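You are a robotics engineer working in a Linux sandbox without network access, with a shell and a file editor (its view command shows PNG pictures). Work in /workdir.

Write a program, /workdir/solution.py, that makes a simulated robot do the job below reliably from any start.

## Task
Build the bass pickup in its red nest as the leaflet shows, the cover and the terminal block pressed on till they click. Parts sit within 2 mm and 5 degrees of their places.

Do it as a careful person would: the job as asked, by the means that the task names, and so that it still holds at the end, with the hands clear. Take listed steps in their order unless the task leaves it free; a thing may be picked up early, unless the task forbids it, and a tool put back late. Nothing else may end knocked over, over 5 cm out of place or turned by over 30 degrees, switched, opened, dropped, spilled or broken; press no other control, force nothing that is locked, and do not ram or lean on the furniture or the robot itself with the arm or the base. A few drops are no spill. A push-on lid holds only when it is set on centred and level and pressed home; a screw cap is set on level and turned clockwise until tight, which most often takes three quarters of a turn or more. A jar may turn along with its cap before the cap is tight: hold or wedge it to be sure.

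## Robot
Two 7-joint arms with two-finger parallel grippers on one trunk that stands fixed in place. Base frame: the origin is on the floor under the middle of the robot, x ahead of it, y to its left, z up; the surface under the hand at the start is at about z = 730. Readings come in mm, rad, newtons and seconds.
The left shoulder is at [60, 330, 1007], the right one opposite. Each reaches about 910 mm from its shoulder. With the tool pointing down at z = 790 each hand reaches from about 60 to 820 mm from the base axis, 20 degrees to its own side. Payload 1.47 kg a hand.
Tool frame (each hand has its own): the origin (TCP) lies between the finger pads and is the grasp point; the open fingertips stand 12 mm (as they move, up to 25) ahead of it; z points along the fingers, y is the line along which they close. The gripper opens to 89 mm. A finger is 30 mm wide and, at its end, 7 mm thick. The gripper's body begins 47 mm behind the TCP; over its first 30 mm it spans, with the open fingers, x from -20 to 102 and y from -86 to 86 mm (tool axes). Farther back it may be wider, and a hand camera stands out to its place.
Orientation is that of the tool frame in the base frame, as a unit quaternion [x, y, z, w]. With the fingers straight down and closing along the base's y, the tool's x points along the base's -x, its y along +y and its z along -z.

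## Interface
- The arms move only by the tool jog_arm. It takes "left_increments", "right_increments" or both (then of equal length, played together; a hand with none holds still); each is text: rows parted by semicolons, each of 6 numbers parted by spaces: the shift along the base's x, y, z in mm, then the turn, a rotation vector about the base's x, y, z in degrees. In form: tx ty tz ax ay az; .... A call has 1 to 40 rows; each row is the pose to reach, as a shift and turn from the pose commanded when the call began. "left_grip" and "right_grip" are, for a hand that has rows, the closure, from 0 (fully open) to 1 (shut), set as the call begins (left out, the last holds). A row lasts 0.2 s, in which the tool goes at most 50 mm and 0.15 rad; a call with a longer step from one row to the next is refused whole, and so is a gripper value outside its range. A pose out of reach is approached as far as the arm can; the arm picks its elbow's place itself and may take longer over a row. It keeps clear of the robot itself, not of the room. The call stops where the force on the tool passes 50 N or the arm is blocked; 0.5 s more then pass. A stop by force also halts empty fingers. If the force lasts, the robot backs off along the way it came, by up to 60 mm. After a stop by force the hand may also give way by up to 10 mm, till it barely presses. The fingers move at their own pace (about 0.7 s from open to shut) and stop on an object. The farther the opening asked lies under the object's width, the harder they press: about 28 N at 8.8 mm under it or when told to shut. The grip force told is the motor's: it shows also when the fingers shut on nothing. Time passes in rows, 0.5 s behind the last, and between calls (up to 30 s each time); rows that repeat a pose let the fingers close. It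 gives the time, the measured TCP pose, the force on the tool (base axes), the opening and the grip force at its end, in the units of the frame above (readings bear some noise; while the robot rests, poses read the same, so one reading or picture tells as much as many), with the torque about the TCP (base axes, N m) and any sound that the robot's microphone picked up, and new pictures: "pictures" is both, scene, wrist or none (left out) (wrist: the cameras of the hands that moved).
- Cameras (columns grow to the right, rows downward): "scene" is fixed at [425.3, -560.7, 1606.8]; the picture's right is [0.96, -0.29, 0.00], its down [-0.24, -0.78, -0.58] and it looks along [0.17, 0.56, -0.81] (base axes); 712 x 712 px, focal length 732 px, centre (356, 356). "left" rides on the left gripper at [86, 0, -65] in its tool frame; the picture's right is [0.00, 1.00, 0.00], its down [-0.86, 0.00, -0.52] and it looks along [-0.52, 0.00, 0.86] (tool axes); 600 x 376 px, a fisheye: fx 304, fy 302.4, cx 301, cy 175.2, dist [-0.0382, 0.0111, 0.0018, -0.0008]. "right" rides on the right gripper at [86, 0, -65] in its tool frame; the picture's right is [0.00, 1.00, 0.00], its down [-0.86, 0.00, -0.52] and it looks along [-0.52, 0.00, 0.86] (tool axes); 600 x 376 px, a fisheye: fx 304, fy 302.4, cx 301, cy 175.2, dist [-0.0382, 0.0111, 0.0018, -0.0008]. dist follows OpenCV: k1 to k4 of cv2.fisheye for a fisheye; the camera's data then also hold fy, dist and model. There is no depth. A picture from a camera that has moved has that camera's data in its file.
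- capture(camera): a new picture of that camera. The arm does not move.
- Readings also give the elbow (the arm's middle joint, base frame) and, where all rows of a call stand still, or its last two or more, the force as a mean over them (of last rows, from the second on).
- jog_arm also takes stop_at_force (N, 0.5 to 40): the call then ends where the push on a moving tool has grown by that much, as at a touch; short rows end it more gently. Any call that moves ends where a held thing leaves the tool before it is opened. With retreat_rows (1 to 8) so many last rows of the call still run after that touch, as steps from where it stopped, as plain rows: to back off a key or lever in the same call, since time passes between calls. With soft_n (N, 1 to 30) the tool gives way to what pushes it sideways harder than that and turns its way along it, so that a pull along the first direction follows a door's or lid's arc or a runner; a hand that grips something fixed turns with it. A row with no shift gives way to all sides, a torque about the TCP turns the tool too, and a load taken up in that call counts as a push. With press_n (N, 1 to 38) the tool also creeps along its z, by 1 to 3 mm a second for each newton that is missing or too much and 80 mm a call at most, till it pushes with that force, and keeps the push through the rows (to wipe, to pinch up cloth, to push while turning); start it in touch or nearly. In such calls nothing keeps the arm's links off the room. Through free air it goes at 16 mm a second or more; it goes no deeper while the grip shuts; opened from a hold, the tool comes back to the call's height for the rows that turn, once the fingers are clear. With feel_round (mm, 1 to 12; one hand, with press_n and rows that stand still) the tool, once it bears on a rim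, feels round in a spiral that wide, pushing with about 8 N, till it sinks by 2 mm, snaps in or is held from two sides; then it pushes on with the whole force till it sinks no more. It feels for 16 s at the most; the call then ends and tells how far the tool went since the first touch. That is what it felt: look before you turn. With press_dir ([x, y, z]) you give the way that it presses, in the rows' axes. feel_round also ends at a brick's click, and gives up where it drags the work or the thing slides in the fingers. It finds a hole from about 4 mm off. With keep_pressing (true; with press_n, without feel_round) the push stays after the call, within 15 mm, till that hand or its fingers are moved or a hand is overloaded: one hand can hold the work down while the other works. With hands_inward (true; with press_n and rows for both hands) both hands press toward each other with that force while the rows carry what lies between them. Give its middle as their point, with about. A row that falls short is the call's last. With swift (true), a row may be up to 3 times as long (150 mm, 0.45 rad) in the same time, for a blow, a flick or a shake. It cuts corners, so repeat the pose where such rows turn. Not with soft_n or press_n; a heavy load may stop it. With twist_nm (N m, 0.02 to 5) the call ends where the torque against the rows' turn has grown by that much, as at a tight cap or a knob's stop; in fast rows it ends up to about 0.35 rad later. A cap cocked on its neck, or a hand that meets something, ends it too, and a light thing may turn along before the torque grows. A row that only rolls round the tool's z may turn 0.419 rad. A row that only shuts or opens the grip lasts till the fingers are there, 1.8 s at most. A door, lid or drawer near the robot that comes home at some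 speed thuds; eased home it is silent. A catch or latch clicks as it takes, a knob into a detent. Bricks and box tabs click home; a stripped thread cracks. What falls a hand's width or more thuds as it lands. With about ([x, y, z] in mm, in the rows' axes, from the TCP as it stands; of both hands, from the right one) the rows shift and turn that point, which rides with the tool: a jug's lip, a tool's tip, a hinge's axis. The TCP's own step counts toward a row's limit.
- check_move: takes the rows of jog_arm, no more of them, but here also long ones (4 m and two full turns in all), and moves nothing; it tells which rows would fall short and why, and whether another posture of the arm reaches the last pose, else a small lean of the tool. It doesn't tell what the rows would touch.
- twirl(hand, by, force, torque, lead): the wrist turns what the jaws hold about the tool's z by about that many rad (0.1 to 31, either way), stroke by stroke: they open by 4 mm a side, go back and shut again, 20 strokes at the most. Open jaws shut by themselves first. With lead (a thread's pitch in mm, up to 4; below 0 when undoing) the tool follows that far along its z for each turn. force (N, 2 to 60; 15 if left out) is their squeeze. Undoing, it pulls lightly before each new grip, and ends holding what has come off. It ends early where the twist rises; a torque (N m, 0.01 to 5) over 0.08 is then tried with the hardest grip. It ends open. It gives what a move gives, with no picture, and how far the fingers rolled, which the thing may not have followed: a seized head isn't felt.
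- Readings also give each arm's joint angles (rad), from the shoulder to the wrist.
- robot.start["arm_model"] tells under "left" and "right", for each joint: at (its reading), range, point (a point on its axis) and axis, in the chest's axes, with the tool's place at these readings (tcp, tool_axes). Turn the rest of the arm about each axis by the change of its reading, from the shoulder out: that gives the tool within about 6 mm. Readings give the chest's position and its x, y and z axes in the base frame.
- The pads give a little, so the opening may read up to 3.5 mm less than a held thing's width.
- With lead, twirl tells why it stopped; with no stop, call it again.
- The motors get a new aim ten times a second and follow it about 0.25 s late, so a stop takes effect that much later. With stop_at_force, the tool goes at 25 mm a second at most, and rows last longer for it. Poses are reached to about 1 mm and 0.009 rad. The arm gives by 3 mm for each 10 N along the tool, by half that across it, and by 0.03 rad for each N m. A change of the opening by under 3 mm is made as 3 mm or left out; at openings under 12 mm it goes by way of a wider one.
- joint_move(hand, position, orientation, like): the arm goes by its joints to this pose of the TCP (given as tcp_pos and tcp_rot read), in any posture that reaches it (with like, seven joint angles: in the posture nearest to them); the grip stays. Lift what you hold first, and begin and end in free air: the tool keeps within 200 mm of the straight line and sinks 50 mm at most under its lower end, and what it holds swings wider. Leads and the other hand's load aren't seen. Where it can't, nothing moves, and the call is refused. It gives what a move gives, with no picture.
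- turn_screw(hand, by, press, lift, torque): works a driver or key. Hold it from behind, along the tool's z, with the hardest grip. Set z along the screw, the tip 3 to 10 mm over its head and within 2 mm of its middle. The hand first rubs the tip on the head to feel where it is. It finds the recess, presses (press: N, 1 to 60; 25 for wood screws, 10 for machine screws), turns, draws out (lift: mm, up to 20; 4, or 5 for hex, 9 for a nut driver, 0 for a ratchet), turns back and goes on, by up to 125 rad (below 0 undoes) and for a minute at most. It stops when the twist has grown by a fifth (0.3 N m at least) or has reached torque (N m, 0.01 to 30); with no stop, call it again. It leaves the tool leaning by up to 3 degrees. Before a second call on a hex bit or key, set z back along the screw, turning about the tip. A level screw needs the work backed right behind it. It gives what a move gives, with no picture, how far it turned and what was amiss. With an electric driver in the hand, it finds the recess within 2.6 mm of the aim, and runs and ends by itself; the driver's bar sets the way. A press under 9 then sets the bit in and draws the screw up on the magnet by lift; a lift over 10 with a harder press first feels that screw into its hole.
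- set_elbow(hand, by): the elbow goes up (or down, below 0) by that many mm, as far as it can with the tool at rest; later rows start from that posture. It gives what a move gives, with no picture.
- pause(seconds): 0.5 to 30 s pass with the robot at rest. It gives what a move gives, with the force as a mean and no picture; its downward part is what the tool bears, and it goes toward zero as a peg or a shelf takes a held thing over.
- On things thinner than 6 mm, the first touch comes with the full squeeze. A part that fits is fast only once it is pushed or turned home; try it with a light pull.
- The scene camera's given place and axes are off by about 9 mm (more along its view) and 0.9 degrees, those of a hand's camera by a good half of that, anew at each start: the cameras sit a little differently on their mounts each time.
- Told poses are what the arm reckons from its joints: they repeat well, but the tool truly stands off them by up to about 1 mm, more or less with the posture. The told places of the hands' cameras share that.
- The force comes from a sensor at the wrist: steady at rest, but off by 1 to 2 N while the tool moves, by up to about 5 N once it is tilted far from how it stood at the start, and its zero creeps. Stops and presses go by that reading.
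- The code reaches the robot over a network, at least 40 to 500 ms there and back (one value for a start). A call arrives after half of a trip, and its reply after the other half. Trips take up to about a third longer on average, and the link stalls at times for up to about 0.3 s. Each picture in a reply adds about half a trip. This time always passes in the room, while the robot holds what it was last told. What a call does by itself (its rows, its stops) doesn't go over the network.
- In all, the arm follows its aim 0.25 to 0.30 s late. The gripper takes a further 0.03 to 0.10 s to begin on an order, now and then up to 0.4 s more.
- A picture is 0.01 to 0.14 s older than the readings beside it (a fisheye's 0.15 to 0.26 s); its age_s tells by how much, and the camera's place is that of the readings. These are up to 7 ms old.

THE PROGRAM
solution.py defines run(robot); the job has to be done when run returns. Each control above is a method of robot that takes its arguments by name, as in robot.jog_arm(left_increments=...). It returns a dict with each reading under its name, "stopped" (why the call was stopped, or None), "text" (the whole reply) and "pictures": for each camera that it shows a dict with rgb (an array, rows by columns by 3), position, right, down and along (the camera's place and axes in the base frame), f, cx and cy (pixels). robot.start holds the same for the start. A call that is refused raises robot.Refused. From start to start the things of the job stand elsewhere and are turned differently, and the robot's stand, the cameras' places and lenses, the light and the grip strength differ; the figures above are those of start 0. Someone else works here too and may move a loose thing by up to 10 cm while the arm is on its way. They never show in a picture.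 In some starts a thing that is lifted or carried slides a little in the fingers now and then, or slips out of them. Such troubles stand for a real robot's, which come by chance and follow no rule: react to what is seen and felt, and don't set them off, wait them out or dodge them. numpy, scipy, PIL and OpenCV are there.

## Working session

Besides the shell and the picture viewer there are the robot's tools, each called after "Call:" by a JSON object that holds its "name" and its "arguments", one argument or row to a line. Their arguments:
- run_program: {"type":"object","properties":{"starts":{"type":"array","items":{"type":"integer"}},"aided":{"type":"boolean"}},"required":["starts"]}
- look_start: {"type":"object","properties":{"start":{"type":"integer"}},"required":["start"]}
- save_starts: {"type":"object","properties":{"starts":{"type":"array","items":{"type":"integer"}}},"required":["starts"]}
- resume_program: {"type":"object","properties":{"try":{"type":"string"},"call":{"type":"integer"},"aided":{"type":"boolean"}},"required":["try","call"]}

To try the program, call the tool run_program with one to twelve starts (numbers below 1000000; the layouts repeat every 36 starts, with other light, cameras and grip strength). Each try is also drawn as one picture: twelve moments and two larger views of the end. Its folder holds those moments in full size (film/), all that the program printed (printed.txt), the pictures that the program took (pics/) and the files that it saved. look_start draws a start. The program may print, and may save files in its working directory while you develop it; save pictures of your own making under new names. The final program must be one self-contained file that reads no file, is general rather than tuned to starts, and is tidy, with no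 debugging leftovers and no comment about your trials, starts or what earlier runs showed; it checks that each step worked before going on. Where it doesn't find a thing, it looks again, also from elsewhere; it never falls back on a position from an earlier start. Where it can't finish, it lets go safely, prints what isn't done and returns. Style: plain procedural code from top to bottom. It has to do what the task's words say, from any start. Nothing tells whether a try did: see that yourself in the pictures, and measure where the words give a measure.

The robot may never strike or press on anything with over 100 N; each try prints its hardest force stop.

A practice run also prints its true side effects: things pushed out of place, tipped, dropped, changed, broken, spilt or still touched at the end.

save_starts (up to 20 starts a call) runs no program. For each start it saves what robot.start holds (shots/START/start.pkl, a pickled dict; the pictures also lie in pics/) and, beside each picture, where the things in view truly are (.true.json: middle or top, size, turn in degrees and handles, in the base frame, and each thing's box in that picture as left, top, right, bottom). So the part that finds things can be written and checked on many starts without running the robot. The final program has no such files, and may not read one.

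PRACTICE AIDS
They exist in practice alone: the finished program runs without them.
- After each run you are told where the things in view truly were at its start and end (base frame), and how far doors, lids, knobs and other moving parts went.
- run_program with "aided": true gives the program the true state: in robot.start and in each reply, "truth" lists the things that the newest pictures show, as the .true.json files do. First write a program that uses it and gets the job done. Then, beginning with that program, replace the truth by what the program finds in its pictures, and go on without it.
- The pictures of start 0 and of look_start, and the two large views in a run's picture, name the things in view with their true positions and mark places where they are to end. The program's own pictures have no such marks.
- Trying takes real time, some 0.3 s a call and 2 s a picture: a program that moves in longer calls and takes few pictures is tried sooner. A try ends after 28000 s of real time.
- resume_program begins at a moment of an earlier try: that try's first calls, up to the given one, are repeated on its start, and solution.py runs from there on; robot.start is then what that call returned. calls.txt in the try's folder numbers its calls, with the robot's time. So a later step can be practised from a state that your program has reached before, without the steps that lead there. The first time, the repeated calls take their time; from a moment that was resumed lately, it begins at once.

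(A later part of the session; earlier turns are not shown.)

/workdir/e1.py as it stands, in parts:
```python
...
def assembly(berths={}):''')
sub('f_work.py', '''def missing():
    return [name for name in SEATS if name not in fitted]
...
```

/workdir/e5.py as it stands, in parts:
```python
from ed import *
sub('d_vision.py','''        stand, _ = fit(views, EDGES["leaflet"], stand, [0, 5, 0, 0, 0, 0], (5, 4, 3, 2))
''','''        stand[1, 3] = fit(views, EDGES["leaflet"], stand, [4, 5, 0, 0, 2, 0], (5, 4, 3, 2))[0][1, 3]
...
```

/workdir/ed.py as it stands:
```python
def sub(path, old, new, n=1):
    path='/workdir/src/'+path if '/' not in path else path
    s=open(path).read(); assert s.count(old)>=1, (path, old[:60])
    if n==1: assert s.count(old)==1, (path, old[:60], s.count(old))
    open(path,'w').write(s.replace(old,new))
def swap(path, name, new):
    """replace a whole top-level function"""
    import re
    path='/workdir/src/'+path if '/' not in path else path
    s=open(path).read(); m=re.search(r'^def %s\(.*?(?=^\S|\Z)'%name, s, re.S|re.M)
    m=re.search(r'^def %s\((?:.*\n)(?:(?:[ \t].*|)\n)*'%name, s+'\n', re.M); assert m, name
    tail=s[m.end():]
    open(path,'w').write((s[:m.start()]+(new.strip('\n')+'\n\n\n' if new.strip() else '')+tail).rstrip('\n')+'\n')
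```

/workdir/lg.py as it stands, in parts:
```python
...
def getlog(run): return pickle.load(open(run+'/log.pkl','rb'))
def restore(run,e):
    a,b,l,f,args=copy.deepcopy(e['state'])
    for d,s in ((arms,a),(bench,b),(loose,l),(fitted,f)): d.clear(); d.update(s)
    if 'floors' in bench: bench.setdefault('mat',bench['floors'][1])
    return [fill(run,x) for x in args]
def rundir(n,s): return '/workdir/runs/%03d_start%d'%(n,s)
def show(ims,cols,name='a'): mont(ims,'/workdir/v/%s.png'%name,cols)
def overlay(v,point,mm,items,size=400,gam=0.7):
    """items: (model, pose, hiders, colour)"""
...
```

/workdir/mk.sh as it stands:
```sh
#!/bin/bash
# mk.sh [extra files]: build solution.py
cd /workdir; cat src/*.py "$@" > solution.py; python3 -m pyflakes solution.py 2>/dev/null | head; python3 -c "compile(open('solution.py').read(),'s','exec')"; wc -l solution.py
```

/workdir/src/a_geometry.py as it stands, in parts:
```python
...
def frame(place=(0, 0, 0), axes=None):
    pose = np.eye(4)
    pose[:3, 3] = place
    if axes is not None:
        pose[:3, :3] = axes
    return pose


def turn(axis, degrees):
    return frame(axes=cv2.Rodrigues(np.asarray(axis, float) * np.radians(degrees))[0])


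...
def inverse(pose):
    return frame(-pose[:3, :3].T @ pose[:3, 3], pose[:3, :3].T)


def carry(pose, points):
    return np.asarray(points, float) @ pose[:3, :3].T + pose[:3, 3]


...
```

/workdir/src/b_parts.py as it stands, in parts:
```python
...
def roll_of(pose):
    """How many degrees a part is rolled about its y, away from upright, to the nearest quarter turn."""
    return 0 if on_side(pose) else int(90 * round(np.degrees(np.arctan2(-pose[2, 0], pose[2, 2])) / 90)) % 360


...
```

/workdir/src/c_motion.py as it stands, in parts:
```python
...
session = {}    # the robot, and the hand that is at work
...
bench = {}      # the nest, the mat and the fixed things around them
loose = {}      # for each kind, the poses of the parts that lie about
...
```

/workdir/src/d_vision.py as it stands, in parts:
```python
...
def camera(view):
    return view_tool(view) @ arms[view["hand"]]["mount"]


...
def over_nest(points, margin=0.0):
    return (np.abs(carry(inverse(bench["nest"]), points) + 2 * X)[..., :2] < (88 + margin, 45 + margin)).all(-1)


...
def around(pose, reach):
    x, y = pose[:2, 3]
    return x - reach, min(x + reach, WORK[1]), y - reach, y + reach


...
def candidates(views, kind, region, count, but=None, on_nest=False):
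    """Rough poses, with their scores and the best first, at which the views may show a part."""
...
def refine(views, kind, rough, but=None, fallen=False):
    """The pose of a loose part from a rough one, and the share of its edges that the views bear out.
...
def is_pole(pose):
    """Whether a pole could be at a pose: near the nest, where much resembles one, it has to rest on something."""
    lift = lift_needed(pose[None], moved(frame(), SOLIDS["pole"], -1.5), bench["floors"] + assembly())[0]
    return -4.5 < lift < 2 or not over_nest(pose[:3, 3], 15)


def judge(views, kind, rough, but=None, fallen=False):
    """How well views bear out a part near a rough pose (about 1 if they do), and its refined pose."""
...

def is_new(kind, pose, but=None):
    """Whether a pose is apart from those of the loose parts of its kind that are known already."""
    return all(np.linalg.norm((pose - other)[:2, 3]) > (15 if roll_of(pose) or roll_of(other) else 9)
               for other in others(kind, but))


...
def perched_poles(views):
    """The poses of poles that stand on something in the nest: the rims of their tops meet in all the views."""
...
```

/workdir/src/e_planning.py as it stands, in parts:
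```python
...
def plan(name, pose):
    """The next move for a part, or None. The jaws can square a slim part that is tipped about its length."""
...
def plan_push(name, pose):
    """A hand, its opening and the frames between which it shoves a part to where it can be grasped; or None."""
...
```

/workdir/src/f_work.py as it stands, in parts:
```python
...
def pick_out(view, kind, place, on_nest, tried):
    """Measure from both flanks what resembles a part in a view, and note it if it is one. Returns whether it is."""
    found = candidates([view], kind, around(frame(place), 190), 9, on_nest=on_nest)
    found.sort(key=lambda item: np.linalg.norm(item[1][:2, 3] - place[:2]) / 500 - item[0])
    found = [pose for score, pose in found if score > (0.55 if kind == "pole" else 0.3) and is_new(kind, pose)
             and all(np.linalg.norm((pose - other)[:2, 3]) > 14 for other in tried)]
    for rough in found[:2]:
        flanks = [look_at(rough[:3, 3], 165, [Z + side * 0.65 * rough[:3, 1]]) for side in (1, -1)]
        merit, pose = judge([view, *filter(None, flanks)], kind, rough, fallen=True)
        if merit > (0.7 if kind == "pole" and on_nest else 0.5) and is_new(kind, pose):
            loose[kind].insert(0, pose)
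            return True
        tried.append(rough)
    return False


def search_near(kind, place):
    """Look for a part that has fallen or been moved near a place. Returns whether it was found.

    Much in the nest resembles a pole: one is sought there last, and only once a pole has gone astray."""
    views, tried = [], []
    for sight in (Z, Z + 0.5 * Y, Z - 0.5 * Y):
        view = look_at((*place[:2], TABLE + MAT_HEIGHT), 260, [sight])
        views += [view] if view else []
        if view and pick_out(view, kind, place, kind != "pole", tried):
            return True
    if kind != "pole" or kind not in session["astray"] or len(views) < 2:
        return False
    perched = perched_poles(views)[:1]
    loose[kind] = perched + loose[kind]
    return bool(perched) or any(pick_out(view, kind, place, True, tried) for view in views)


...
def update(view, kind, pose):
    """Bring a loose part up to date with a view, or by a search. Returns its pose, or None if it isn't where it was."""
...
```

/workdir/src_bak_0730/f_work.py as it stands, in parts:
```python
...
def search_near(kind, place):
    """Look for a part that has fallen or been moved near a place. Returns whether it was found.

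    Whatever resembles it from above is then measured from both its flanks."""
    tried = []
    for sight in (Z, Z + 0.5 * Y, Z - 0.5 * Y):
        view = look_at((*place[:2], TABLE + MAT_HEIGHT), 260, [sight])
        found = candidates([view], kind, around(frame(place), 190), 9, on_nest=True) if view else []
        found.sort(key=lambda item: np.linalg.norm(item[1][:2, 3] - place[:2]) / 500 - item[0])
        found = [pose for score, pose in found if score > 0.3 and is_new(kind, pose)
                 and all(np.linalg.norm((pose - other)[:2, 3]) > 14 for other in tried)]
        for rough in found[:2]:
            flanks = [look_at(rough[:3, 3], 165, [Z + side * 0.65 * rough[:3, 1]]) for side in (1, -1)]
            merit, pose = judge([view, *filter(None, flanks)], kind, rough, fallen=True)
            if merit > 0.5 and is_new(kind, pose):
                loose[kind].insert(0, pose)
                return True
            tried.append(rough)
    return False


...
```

```bash
cd /workdir && cat lg.py && cat > t130.py <<'EOF'
import sys; sys.argv=sys.argv[:1]
exec(open('/workdir/lg2.py').read())
for s in (365,373,376,395):
    d=rundir(38,s); L=getlog(d)
    m=[e for e in L if e['fn']=='map_parts'][-1]
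    C=[e for e in L if e['fn']=='candidates' and e['state'][4][3]==9]
    e=C[-1]; a=restore(d,e); bench['bare']=np.float32(m['bare'])
    session.update(failed=[],hand='right',askew=[],clicks=0,astray={'pole'})
    T=[t for t in L[-1]['truth'] if 'pole' in t['name']]
    for t in T:
        if abs(t['centre'][2]-778.5)>2: print(s,{k:t[k] for k in t if k not in('box',)})
EOF
python3 t130.py
```

```text
# replay helpers for logged runs
exec(open('/workdir/dv.py').read())
import json,copy
_idx={}
def pic_file(run,v):
    if run not in _idx:
        _idx[run]=[(f[:-5]+'.png',json.load(open(f))) for f in sorted(glob.glob(run+'/pics/*.json')) if 'true' not in f and 'scene' not in f]
    p=(v['told']@MOUNT)[:3,3]
    c=[(np.linalg.norm(np.array(j['position'])-p),f) for f,j in _idx[run] if v['hand'] in f.split('/')[-1]]
    if 'sum' in v:
        for _,f in sorted(c)[:12]:
            if int(cv2.imread(f).sum())==v['sum']: return f
    return min(c)[1]
def fill(run,v):
    if isinstance(v,dict) and 'told' in v and 'fx' in v:
        v=dict(v); v['rgb']=cv2.imread(pic_file(run,v))[...,::-1].copy(); v['light']=(v['rgb'].astype(np.float32)/255)**2.2
        return v
    if isinstance(v,list) and v and isinstance(v[0],dict): return [fill(run,x) for x in v]
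    return v
def getlog(run): return pickle.load(open(run+'/log.pkl','rb'))
def restore(run,e):
    a,b,l,f,args=copy.deepcopy(e['state'])
    for d,s in ((arms,a),(bench,b),(loose,l),(fitted,f)): d.clear(); d.update(s)
    if 'floors' in bench: bench.setdefault('mat',bench['floors'][1])
    return [fill(run,x) for x in args]
def rundir(n,s): return '/workdir/runs/%03d_start%d'%(n,s)
def show(ims,cols,name='a'): mont(ims,'/workdir/v/%s.png'%name,cols)
def overlay(v,point,mm,items,size=400,gam=0.7):
    """items: (model, pose, hiders, colour)"""
    C=camera(v); back=inverse(C); p=carry(back,point); uv=to_pixels(v,p); s=size/(2*mm*304/np.linalg.norm(p))
    im=crop(v,point,mm,size,gam,C)
    for model,pose,hid,col in items:
        P=back@pose
        m=model if hid is None else visible_edges(v,model,P,moved(back@view_tool(v),finger_shadows(v['width']))+moved(back,hid))
        if not len(m): continue
        for q in (uv-to_pixels(v,edge_places(m,P)[0]))*s+size/2:
            if np.abs(q).max()<3000: cv2.circle(im,(int(q[0]*8),int(q[1]*8)),9,col,-1,cv2.LINE_AA,3)
    return im
365 {'name': 'pole piece', 'centre': [711.0, -20.0, 772.0], 'size': [9.0, 9.0, 22.0], 'yaw': 79.0, 'tilt': 90, 'foot_top_z': [768.0, 777.0]}
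373 {'name': 'pole piece', 'centre': [664.0, -124.0, 767.0], 'size': [9.0, 9.0, 22.0], 'yaw': -98.0, 'tilt': 90, 'foot_top_z': [760.0, 773.0]}
376 {'name': 'pole piece', 'centre': [743.0, -146.0, 766.0], 'size': [9.0, 9.0, 22.0], 'yaw': 87.0, 'tilt': 91, 'foot_top_z': [762.0, 771.0]}
395 {'name': 'pole piece', 'centre': [644.0, -172.0, 772.0], 'size': [9.0, 9.0, 22.0], 'yaw': -31.0, 'tilt': 90, 'foot_top_z': [768.0, 777.0]}
```

```bash
cd /workdir && cat > t130.py <<'EOF'
import sys; sys.argv=sys.argv[:1]
exec(open('/workdir/lg2.py').read())
ims=[]
for s in (365,373,376,395):
    d=rundir(38,s); L=getlog(d)
    m=[e for e in L if e['fn']=='map_parts'][-1]
    C=[e for e in L if e['fn']=='candidates' and e['state'][4][3]==9]
    T=[t for t in L[-1]['truth'] if 'pole' in t['name'] and abs(t['centre'][2]-778.5)>2][0]
    P=frame(T['centre'])@turn(Z,T['yaw'])@turn(Y,90)
    last=[e for e in L if e['fn']=='sight_fitted'][-1]['call']
    C=[e for e in C if e['call']>last and e.get('state')][:3]
    for e in C:
        a=restore(d,e); v=a[0][0]
        ims.append(overlay(v,P[:3,3],45,[],300))
    bench['bare']=np.float32(m['bare'])
    session.update(failed=[],hand='right',askew=[],clicks=0,astray={'pole'})
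    loose['pole']=[P]
    t0=time.time(); mv=plan('pole 8',P); pp=plan_push('pole 8',P)
    print(s,carry(inverse(bench['nest']),P[:3,3]).round(1),mv and (round(mv['cost'],1),mv['width'],mv['hand']),pp and (pp[0],pp[2][:3,3].round(),(pp[3]-pp[2])[:3,3].round()),'%.1f'%(time.time()-t0), is_pole(P))
show(ims,3)
EOF
python3 t130.py
```

```text
365 [43.   8.5  9.8] None ('right', array([703., -60., 801.]), array([ 3., 14.,  0.])) 2.5 False
373 [ -3.2 -38.8   4.9] (np.float64(5.7), np.float64(22.0), 'right') ('left', array([666., -84., 796.]), array([ -2., -14.,   0.])) 5.4 True
376 [19.1 40.3  4.1] None ('right', array([ 741., -186.,  795.]), array([ 1., 14.,  0.])) 1.7 True
395 [44.7 -8.8 10.4] None ('right', array([ 627., -201.,  801.]), array([ 7., 12.,  0.])) 2.8 False
```

View /workdir/v/a.png

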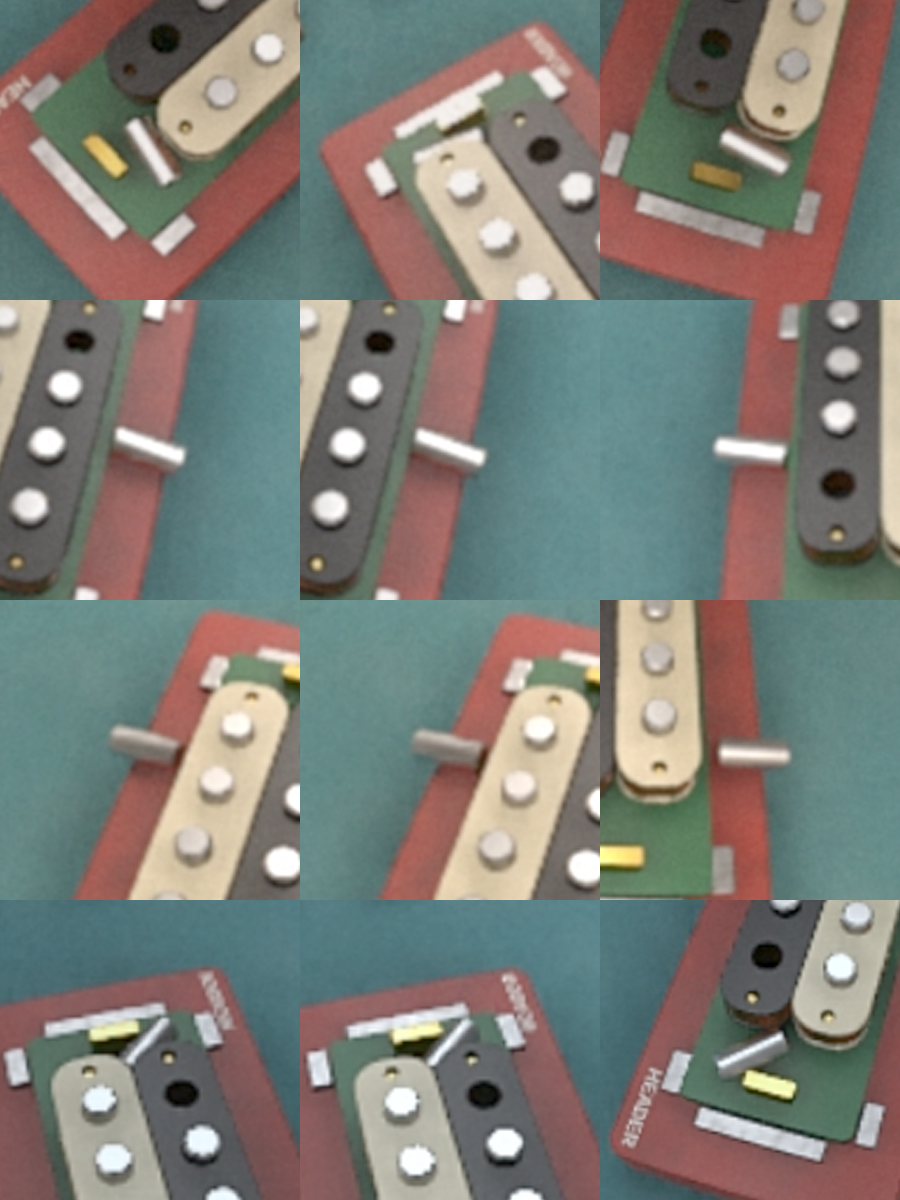

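```bash
cd /workdir && sed -i "s/turn(Z,T\['yaw'\])/turn(Z,T['yaw']+90)/" t130.py && cat >> t130.py <<'EOF'
EOF
python3 - <<'EOF'
s=open('/workdir/t130.py').read()
s=s.replace("show(ims,3)","").replace("    bench['bare']","""        for sc,p in candidates([v],'pole',around(bench['nest'],190),9,on_nest=True)[:9]:
            dd=np.linalg.norm((p-P)[:2,3])
            print('     ',e['call'],'%.2f'%sc,(p-P)[:3,3].round(),'L' if roll_of(p) else 'S', '<<<' if dd<14 else '') if sc>0.45 or dd<14 else 0
    bench['bare']""")
open('/workdir/t130.py','w').write(s)
EOF
python3 t130.py
```

```text
      291 0.75 [-1. -1. -5.] L <<<
      292 0.57 [-37. -55. -27.] L 
      292 0.56 [ 25. -55. -27.] L 
      292 0.56 [ 7. 15. 22.] L 
      292 0.54 [-31. -28.  -0.] L 
      292 0.51 [-20.  -7.  22.] L 
      292 0.51 [ 23. -25.   4.] L 
      292 0.49 [ -4. 104.  17.] L 
      292 0.46 [-20.  20.  23.] S 
      293 0.81 [ 2.  0. -5.] L <<<
365 [43.   8.5  9.8] None ('right', array([705., -53., 801.]), array([ 3., 14.,  0.])) 2.5 True
      330 0.77 [ 2. 15. 27.] L 
      330 0.60 [ -7. -13. -22.] L 
      330 0.57 [  17. -103.  -22.] L 
      330 0.56 [ 15. -73.   9.] L 
      330 0.51 [  81. -102.  -22.] L 
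      330 0.48 [ 68. -82.  -0.] L 
      330 0.48 [ 44. -37.   5.] L 
      330 0.45 [ 63. -61.  22.] L 
      330 0.45 [  51. -103.  -22.] L 
      331 0.77 [ 2. 15. 27.] L 
      331 0.59 [ -7. -13. -22.] L 
      331 0.58 [  15. -102.  -22.] L 
      331 0.57 [ 17. -76.   5.] L 
      331 0.52 [  77. -102.  -22.] L 
      331 0.51 [ 17. -55.  27.] L 
      331 0.49 [ 68. -76.   5.] L 
      331 0.47 [ 44. -37.   5.] L 
      332 0.88 [ 2. -7.  9.] L <<<
      332 0.73 [  5. -27.  33.] S 
      332 0.71 [ -7.  12. -22.] L 
      332 0.57 [-67. 167. -22.] L 
      332 0.49 [ 75. 101. -22.] L 
      332 0.47 [ -1. 101. -22.] L 
      332 0.46 [33. 80. -0.] L 
373 [ -3.2 -38.8   4.9] (np.float64(5.1), np.float64(9.0), 'right') ('right', array([ 659., -157.,  796.]), array([ 2., 14.,  0.])) 5.1 True
      276 0.75 [ 11. -15. -22.] L 
      276 0.74 [2. 3. 5.] L <<<
      276 0.72 [-11.  29.  34.] S 
      276 0.58 [-65. -81. -22.] L 
      276 0.54 [-62. -51.   9.] L 
      276 0.52 [ -1. -81. -22.] L 
      276 0.50 [-10. -60.   0.] L 
      276 0.48 [-35. -13.   5.] L 
      276 0.46 [-25. -81. -22.] L 
      279 0.76 [ 11. -13. -22.] L 
      279 0.73 [-13.  29.  34.] S 
      279 0.70 [-1.  6.  9.] L <<<
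      279 0.61 [-64. -79. -22.] L 
      279 0.58 [-64. -58.   0.] L 
      279 0.53 [-64. -37.  22.] L 
      279 0.53 [ -4. -79. -22.] L 
      279 0.51 [-11. -58.   0.] L 
      279 0.47 [-38.  -1.  22.] L 
      280 0.83 [ 2. -1.  0.] L <<<
      280 0.73 [ -4. -22.  34.] S 
      280 0.51 [ -5. 122. -22.] L 
      280 0.50 [-10. 101.   0.] L 
      280 0.47 [-145.  203.  -22.] L 
      280 0.47 [-77. 122. -22.] L 
      280 0.46 [-14.  78.  22.] L 
376 [19.1 40.3  4.1] (np.float64(12.8), np.float64(9.0), 'right') ('right', array([ 741., -180.,  795.]), array([ 1., 14.,  0.])) 1.9 True
      321 0.63 [-7. -9. -6.] L <<<
      321 0.58 [-1. 11. 10.] S <<<
      321 0.56 [ 3. 26. 28.] S 
      321 0.52 [-18. -55. -28.] L 
      321 0.51 [ 42. -55. -28.] L 
      321 0.49 [-10. -34.  -6.] L 
      321 0.48 [ 41. -34.  -6.] L 
      322 0.59 [-4.  3.  1.] S <<<
      322 0.58 [-21. -54. -28.] L 
      322 0.53 [-12. -33.  -6.] L 
      322 0.50 [ 42. -54. -28.] L 
      322 0.49 [-1. 24. 28.] S 
      322 0.47 [17. -3. -6.] L 
      323 0.76 [ 0. -3. -1.] L <<<
      323 0.65 [  5. -16.  28.] S 
      323 0.46 [-96. 228. -28.] L 
      323 0.45 [-33. 147. -28.] L 
395 [44.7 -8.8 10.4] None ('right', array([ 623., -207.,  801.]), array([ 7., 12.,  0.])) 2.1 False
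```

```bash
cd /workdir && cat > t131.py <<'EOF'
import sys; sys.argv=sys.argv[:1]
exec(open('/workdir/lg2.py').read())
for s in (365,373,376,395):
    d=rundir(38,s); L=getlog(d)
    m=[e for e in L if e['fn']=='map_parts'][-1]
    T=[t for t in L[-1]['truth'] if 'pole' in t['name'] and abs(t['centre'][2]-778.5)>2][0]
    P=frame(T['centre'])@turn(Z,T['yaw']+90)@turn(Y,90)
    last=[e for e in L if e['fn']=='sight_fitted'][-1]['call']
    print('==',s)
    for e in L:
        if e['fn']=='judge' and e['call']>last:
            a=restore(d,e); views,kind,rough=a[:3]; bench['bare']=np.float32(m['bare'])
            if np.linalg.norm((rough-P)[:2,3])>45: continue
            t0=time.time()
            c=candidates(views,kind,around(rough,40),3,on_nest=True)
            r=judge(views,kind,c[0][1],fallen=True); q=refine(views,kind,c[0][1],fallen=True)
            print(e['call'],len(views),'rough',(rough-P)[:3,3].round(),'old %.2f'%e['result'][0],'|',' '.join('%.2f%s%s'%(sc,(p-P)[:3,3].round(),'L' if roll_of(p) else 'S') for sc,p in c),'| new %.2f'%r[0],(r[1]-P)[:3,3].round(1),'%.2f'%q[1],is_pole(r[1]),'%.1fs'%(time.time()-t0))
EOF
python3 t131.py
```

```text
== 365
295 3 rough [-1. -1. -5.] old 0.00 | 0.65[-0. -1. -0.]L 0.52[-12.  11.  23.]S 0.35[10. 34. -0.]L | new 0.00 [ 0.1 -0.5 -7.2] 0.53 False 0.3s
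297 3 rough [ 7. 15. 22.] old 0.00 | 0.57[-2. -5. 17.]L 0.45[-21.   4.   6.]S 0.43[-3. 13.  6.]S | new 0.00 [ 0.5 -3.4 18.5] 0.35 False 0.3s
321 3 rough [ 1. -3.  4.] old 0.00 | 0.76[-2. -1. -0.]L 0.44[-17.   4.  10.]S 0.38[-36. -26.   1.]S | new 0.00 [-0.1 -0.2 -4. ] 0.41 False 0.3s
== 373
334 3 rough [-10.   3. -16.] old 0.00 | 0.79[ 2. -1. -0.]L 0.63[  1. -22.  28.]S 0.39[-7. 26. 33.]S | new 0.54 [ 1.3 -1.3 -1.7] 0.27 True 0.4s
338 3 rough [ 2. 15. 27.] old 0.00 | 0.74[ 2. -1. -0.]L 0.53[ 11. -16.  33.]S 0.48[ 40. -19.  27.]L | new 0.00 [ 1.  -0.9 -4.2] 0.57 False 0.4s
340 3 rough [ -7. -13. -22.] old 0.00 | 0.76[17.  8. 28.]S 0.70[-1. -1. -0.]L 0.48[ 14. -31.   5.]L | new 0.48 [14.9  6.7 25. ] 0.24 True 0.4s
346 3 rough [  5. -27.  33.] old 0.00 | 0.76[ 2. -1. -0.]L 0.48[ 38. -20.  33.]S 0.48[  7. -26.  33.]S | new 0.00 [ 0.1  0.1 -4.7] 0.55 False 0.4s
361 3 rough [-12.   2. -16.] old 0.00 | 0.81[20. -2. 33.]S 0.56[ -1. -20.  28.]S 0.46[ -7.   1. -16.]S | new 0.00 [20.5 -2.2 36.5] 0.23 False 0.3s
367 3 rough [11. -1. 22.] old 0.00 | 0.83[ 1. -1. -0.]L 0.77[22. -2. 33.]S 0.51[ 26. -38.  15.]S | new 0.83 [1.5 2.8 1.6] 0.41 True 0.4s
369 3 rough [ 2. 15. 27.] old 0.00 | 0.74[ 2. -1. -0.]L 0.51[ 11. -16.  33.]S 0.48[ 40. -19.  27.]L | new 0.66 [ 0.1  0.7 -2.1] 0.33 True 0.4s
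373 3 rough [  5. -15.  22.] old 0.00 | 0.83[ 1. -1. -0.]L 0.54[13. 14. 33.]S 0.54[ 26. -43.  11.]S | new 0.85 [ 1.2 -1.6 -2.2] 0.42 True 0.4s
375 3 rough [ 14. -27.  33.] old 0.00 | 0.83[ 2. -1. -0.]L 0.52[ 10. -26.  33.]S 0.44[ -1. -14.  15.]S | new 0.00 [ 0.1  0.5 -5.9] 0.58 False 0.3s
== 376
278 3 rough [ 11.  -6. -15.] old 0.38 | 0.76[ 3. -1.  0.]L 0.59[-8. 19. 29.]S 0.43[-23.  -8.  22.]L | new 0.82 [ 0.8 -0.6 -0.7] 0.41 True 0.4s
282 3 rough [-11.  29.  34.] old 0.00 | 0.72[ 3. -1.  0.]L 0.49[-38.  -2.  22.]L 0.41[-26.  67.   5.]L | new 0.84 [ 1.4 -1.5 -1.3] 0.42 True 0.3s
286 3 rough [-1.  6.  9.] old 0.00 | 0.73[ 3. -1.  0.]L 0.53[  1. -22.  34.]S 0.45[-12.  29.  34.]S | new 0.00 [ 0.4 -2.7 -4. ] 0.35 False 0.4s
290 3 rough [ -4. -22.  34.] old 0.00 | 0.75[ 1. -1.  0.]L 0.50[ -3. -22.  29.]S 0.43[ 9. 13. 34.]S | new 0.00 [ 0.3  0.9 -2.8] 0.33 True 0.3s
306 3 rough [ 11.  -4. -15.] old 0.60 | 0.78[ 1. -1.  0.]L 0.66[-8. 19. 29.]S 0.43[-24.   2.  29.]S | new 0.80 [ 0.4 -0.2 -1.1] 0.40 True 0.4s
313 3 rough [ 10.   9. -22.] old 0.00 | 0.76[ 10. -25.  34.]S 0.75[-26.   6.  29.]S 0.74[ 1. -1.  0.]L | new 0.00 [ 11.8 -24.2  35.5] 0.32 False 0.3s
315 3 rough [  4. -14.  22.] old 0.00 | 0.75[-0. -1.  0.]L 0.54[ -0. -15.  16.]S 0.39[-23.  -9.  29.]S | new 0.72 [0.9 1.9 1.5] 0.36 True 0.4s
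== 395
348 3 rough [-3. -2. -6.] old 0.00 | 0.81[-1. -2. -1.]L 0.43[-17.  10.  28.]S 0.41[ 11. -12.  23.]S | new 0.00 [ 1.1  0.1 -0.8] 0.43 False 0.3s
350 3 rough [12. -8. 23.] old 0.00 | 0.72[-2. -2. -6.]L 0.60[ 1. 12. 28.]S 0.36[17. -3. 23.]S | new 0.00 [ 0.9  0.  -1. ] 0.36 False 0.3s
359 3 rough [ 0. -2. -1.] old 0.00 | 0.82[-1. -2. -1.]L 0.46[-13.   9.  23.]S 0.40[ 11. -14.  23.]S | new 0.00 [ 0.8  0.  -0.3] 0.34 False 0.3s
361 3 rough [17. -1. 23.] old 0.00 | 0.72[-1. -2. -1.]L 0.65[19.  1. 23.]S 0.64[ 1. 12. 23.]S | new 0.00 [ 0.  -0.6 -2.1] 0.32 False 0.3s
363 3 rough [ 0. 22. 23.] old 0.00 | 0.78[-2.  9. 10.]S 0.57[-4. -8.  1.]S 0.44[-17.  49.  -6.]L | new 0.00 [-2.8  7.  11.4] 0.29 False 0.3s
```

```bash
cd /workdir && cat > t132.py <<'EOF'
import sys; sys.argv=sys.argv[:1]
exec(open('/workdir/lg2.py').read())
for d in sorted(glob.glob('/workdir/runs/038_*')+glob.glob('/workdir/runs/037_*')):
    if not os.path.exists(d+'/log.pkl'): continue
    L=getlog(d); m=[e for e in L if e['fn']=='map_parts'][0]
    n=0
    for e in L:
        if e['fn']=='judge' and e['state'][4][1]=='pole':
            a=restore(d,e); views,kind,rough=a[:3]; bench['bare']=np.float32(m['bare'])
            if not over_nest(rough[:3,3],30): continue
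            n+=1
            if n>10: break
            T=np.array([t['centre'] for v in views for t in v['truth'] or [] if 'pole' in t['name']])
            T=T[[not (over_nest(t) and abs(t[2]-778.5)<1.6) for t in T]] if len(T) else T
            def err(p): return np.linalg.norm(T-p[:3,3],axis=1).min() if len(T) else 99
            c=[x for x in candidates(views,kind,around(rough,40),3,on_nest=True) if x[0]>0.55]
            R=[judge(views,kind,p) for sc,p in c]
            print(d[-3:],e['call'],'true at %.0f'%(np.linalg.norm(T[:,:2]-rough[:2,3],axis=1).min() if len(T) else 99),'old %.2f/%.0f'%(e['result'][0],err(e['result'][1])),'|',' '.join('%.2f%s>%.2f/%.0f'%(sc,'L' if roll_of(p) else 'S',r[0],err(r[1])) for (sc,p),r in zip(c,R)))
EOF
python3 t132.py
```

```text
333 160 true at 3 old 0.67/4 | 0.94L>0.61/1
333 218 true at 36 old 0.00/57 | 0.93S>1.40/1
333 220 true at 20 old 0.57/20 | 0.94S>1.19/1 0.71S>0.00/37
333 238 true at 63 old 0.40/67 | 0.65S>0.55/51
333 240 true at 31 old 0.00/32 | 0.90L>0.61/2 0.69S>0.00/47 0.63S>0.00/74
333 242 true at 29 old 0.00/46 | 0.94S>1.32/1 0.61S>0.00/52
333 244 true at 38 old 0.00/49 | 
333 246 true at 55 old 0.00/57 | 0.56S>0.00/73
333 248 true at 58 old 0.00/63 | 0.66S>0.44/52
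333 275 true at 1 old 1.29/0 | 0.86S>1.23/0
365 182 true at 39 old 0.00/57 | 0.96S>1.14/1
365 184 true at 25 old 0.00/36 | 0.91S>0.91/0
365 187 true at 52 old 0.00/72 | 
365 189 true at 8 old 0.00/1 | 0.66L>0.00/1
365 192 true at 84 old 0.08/82 | 
365 277 true at 1 old 1.01/0 | 0.93S>0.79/0
365 295 true at 2 old 0.00/8 | 0.65L>0.63/3
365 297 true at 17 old 0.00/28 | 0.57L>0.00/17
365 300 true at 66 old 0.28/68 | 
365 321 true at 3 old 0.00/5 | 0.76L>0.00/2
369 187 true at 2 old 0.56/3 | 0.95L>0.64/3 0.69S>0.00/62
369 288 true at 1 old 1.26/1 | 0.97S>1.19/1
370 187 true at 1 old 0.58/2 | 0.95L>0.65/1
370 279 true at 7 old 0.42/9 | 0.93L>0.71/1
370 282 true at 23 old 0.00/26 | 0.92L>0.62/2 0.71S>0.00/47 0.60S>0.00/71
370 285 true at 54 old 0.00/71 | 0.62L>0.00/64
370 287 true at 69 old 0.00/87 | 0.60S>0.00/64 0.60S>0.00/92
370 305 true at 7 old 0.46/9 | 0.93L>0.69/1 0.61S>0.00/45
370 308 true at 23 old 0.00/26 | 0.92L>0.67/1 0.74S>0.00/48 0.66S>0.00/71
370 313 true at 7 old 0.30/9 | 0.92L>0.59/2 0.68S>0.41/14 0.55S>0.00/66
370 324 true at 7 old 0.44/9 | 0.93L>0.75/1
370 327 true at 24 old 0.30/27 | 0.91L>0.61/2 0.73S>0.00/47 0.59S>0.00/70
371 154 true at 2 old 0.70/1 | 0.94L>0.70/1
371 252 true at 4 old 0.00/19 | 0.75S>1.09/2
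371 256 true at 18 old 0.00/28 | 0.77S>0.86/2 0.63S>0.00/54
371 258 true at 60 old 0.00/70 | 0.67S>0.00/43
371 260 true at 46 old 0.64/46 | 0.81S>0.87/2
371 262 true at 24 old 0.00/52 | 0.87S>0.98/1
371 283 true at 1 old 1.16/1 | 0.84S>0.89/1 0.67S>0.00/35
373 306 true at 12 old 0.00/18 | 0.84L>0.46/1 0.63S>0.00/35 0.61S>0.39/40
373 310 true at 7 old 0.00/8 | 0.81L>0.66/3 0.55L>0.00/47
373 312 true at 25 old 0.00/45 | 0.80L>0.55/1
373 314 true at 22 old 0.00/35 | 0.79L>0.52/3
373 316 true at 57 old 0.00/59 | 
373 334 true at 11 old 0.00/12 | 0.79L>0.44/1 0.63S>0.00/35
373 338 true at 15 old 0.00/26 | 0.74L>0.78/2
373 340 true at 15 old 0.00/29 | 0.76S>0.37/33 0.70L>0.80/1
373 342 true at 78 old 0.00/78 | 0.61S>0.00/54
373 344 true at 103 old 0.22/100 | 
376 185 true at 10 old 0.00/13 | 0.77L>0.65/2
376 189 true at 22 old 0.00/34 | 0.78L>0.52/2
376 191 true at 29 old 0.00/54 | 0.73L>0.77/1
376 193 true at 16 old 0.00/26 | 0.75L>0.57/2
376 262 true at 2 old 1.44/1 | 0.84S>0.99/1
376 278 true at 13 old 0.38/19 | 0.76L>0.72/1 0.59S>0.00/35
376 282 true at 31 old 0.00/45 | 0.72L>0.71/1
376 284 true at 104 old 0.18/106 | 
376 286 true at 6 old 0.00/8 | 0.73L>0.61/1
376 288 true at 86 old 0.58/90 | 
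377 252 true at 4 old 0.70/1 | 0.86L>0.71/1
378 173 true at 2 old 1.11/1 | 0.87S>0.90/1 0.71S>0.00/61 0.64S>0.00/58
378 256 true at 2 old 0.70/2 | 0.84L>0.61/2
392 278 true at 2 old 0.87/3 | 0.83L>0.71/1
392 346 true at 176 old 0.66/182 | 
395 177 true at 16 old 0.00/32 | 0.76S>0.49/20 0.62S>0.00/7
395 179 true at 7 old 0.00/8 | 0.78S>0.37/21 0.63S>0.00/10
395 181 true at 51 old 0.00/56 | 0.74S>0.00/6
395 258 true at 3 old 0.00/1 | 0.80S>0.00/13 0.70S>0.48/14
395 260 true at 15 old 0.00/28 | 0.69L>0.00/4
395 262 true at 12 old 0.00/23 | 0.60L>0.00/5
395 264 true at 25 old 0.00/32 | 0.83S>0.00/13
395 269 true at 0 old 0.00/2 | 0.80S>0.00/13 0.63S>0.62/14
395 271 true at 16 old 0.00/33 | 0.74S>0.00/30 0.60L>0.00/19
395 273 true at 12 old 0.00/15 | 0.67L>0.79/1 0.55L>0.00/5
```

```bash
cd /workdir && cp -r src src_bak_1230 && python3 - <<'EOF'
from ed import *
sub('d_vision.py','''def is_new(kind, pose, but=None):''','''def judge_by_nest(views, rough):
    """The same for a pole on or beside the nest, at the height and the place on which the views agree best."""
    return max(((merit + score - 0.77, pose) for score, way in candidates(views, "pole", around(rough, 40), 2, None, True)
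                for merit, pose in [judge(views, "pole", way)]), key=lambda result: result[0])


def is_new(kind, pose, but=None):''')
sub('d_vision.py','''    return max(((merit + score - 0.77, pose) for score, way in candidates(views, "pole", around(rough, 40), 2, None, True)
                for merit, pose in [judge(views, "pole", way)]), key=lambda result: result[0])
''','''    found = candidates(views, "pole", around(rough, 40), 2, on_nest=True)
    return max(((merit + score - 0.77, pose) for score, way in found for merit, pose in [judge(views, "pole", way)]),
               key=lambda result: result[0])
''')
sub('f_work.py','''        merit, pose = judge([view, *filter(None, flanks)], kind, rough, fallen=True)
        if merit > (0.7 if kind == "pole" and on_nest else 0.5) and is_new(kind, pose):''','''        views = [view, *filter(None, flanks)]
        merit, pose = (judge_by_nest(views, rough) if kind == "pole" and over_nest(rough[:3, 3], 30)
                       else judge(views, kind, rough, fallen=True))
        if merit > (0.7 if kind == "pole" and on_nest and not over_nest(rough[:3, 3], 30) else 0.5) and is_new(kind, pose):''')
sub('f_work.py','''        if merit > (0.7 if kind == "pole" and on_nest and not over_nest(rough[:3, 3], 30) else 0.5) and is_new(kind, pose):''','''        if merit > 0.5 and is_new(kind, pose):''')
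sub('f_work.py','''    perched = perched_poles(views)[:1]
    loose[kind] = perched + loose[kind]
    return bool(perched) or any(pick_out(view, kind, place, True, tried) for view in views)''','''    perched = perched_poles(views)[:1]
    loose[kind] = perched + loose[kind]
    return bool(perched) or any(pick_out(view, kind, place, True, tried) for view in views)''')
EOF
cat > t133.py <<'EOF'
import sys; sys.argv=sys.argv[:1]
exec(open('/workdir/lg2.py').read())
# perched_poles on every group of three search views
for d in sorted(glob.glob('/workdir/runs/038_*')+glob.glob('/workdir/runs/037_*')):
    if not os.path.exists(d+'/log.pkl'): continue
    L=getlog(d); m=[e for e in L if e['fn']=='map_parts'][0]
    C=[e for e in L if e['fn']=='candidates' and e['state'][4][3]==9 and e['state'][4][1]=='pole']
    ids=[e['state'][4][0][0]['id'] for e in C]
    k=0;n=0
    while k+3<len(C) and n<4:
        if ids[k+3]==ids[k] and len(set(ids[k:k+3]))==3:
            views=[restore(d,e)[0][0] for e in C[k:k+3]]; bench['bare']=np.float32(m['bare'])
            P=perched_poles(views); cams=np.array([camera(v)[:3,3] for v in views])
            T=np.array([t['centre'] for v in views for t in v['truth'] or [] if 'pole' in t['name']])
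            print(d[-3:],ids[k:k+3],'baselines',[round(np.linalg.norm(cams[i]-cams[j])) for i,j in((0,1),(0,2),(1,2))],[(p[:3,3].round(),round(np.linalg.norm(T-p[:3,3],axis=1).min())) for p in P]); k+=4; n+=1
        else: k+=1
EOF
python3 t133.py
```

```text
333 [202, 207, 212] baselines [115, 197, 234] [(array([694., -86., 795.]), 1)]
333 [222, 227, 232] baselines [241, 32, 239] [(array([695., -87., 795.]), 2)]
333 [558, 564, 570] baselines [127, 160, 266] []
333 [606, 611, 616] baselines [234, 31, 228] []
365 [177, 178, 179] baselines [219, 31, 228] []
365 [291, 292, 293] baselines [181, 58, 211] []
365 [314, 315, 316] baselines [101, 109, 204] []
365 [317, 318, 319] baselines [187, 61, 218] []
370 [277, 280, 283] baselines [221, 1, 221] []
371 [250, 253, 254] baselines [61, 234, 226] []
373 [304, 307, 308] baselines [246, 1, 245] []
373 [330, 331, 332] baselines [0, 246, 246] []
373 [359, 362, 363] baselines [176, 140, 246] []
376 [183, 186, 187] baselines [229, 0, 229] []
376 [276, 279, 280] baselines [1, 235, 234] []
376 [309, 310, 311] baselines [90, 144, 205] []
392 [336, 342, 343] baselines [116, 147, 219] []
395 [171, 172, 175] baselines [215, 31, 226] []
395 [254, 255, 256] baselines [225, 1, 226] []
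395 [265, 266, 267] baselines [226, 0, 226] []
395 [288, 289, 290] baselines [143, 142, 226] []
```

```bash
cd /workdir && python3 - <<'EOF'
from ed import *
sub('f_work.py','''    perched = perched_poles(views)[:1]
    loose[kind] = perched + loose[kind]
    return bool(perched) or any(pick_out(view, kind, place, True, tried) for view in views)''','''    if any(pick_out(view, kind, place, True, tried) for view in views):
        return True
    perched = perched_poles(views)[:1]
    loose[kind] = perched + loose[kind]
    return bool(perched)''')
EOF
./mk.sh dbg.py; awk 'length>120' src/*.py
```

```text
2204 solution.py
```

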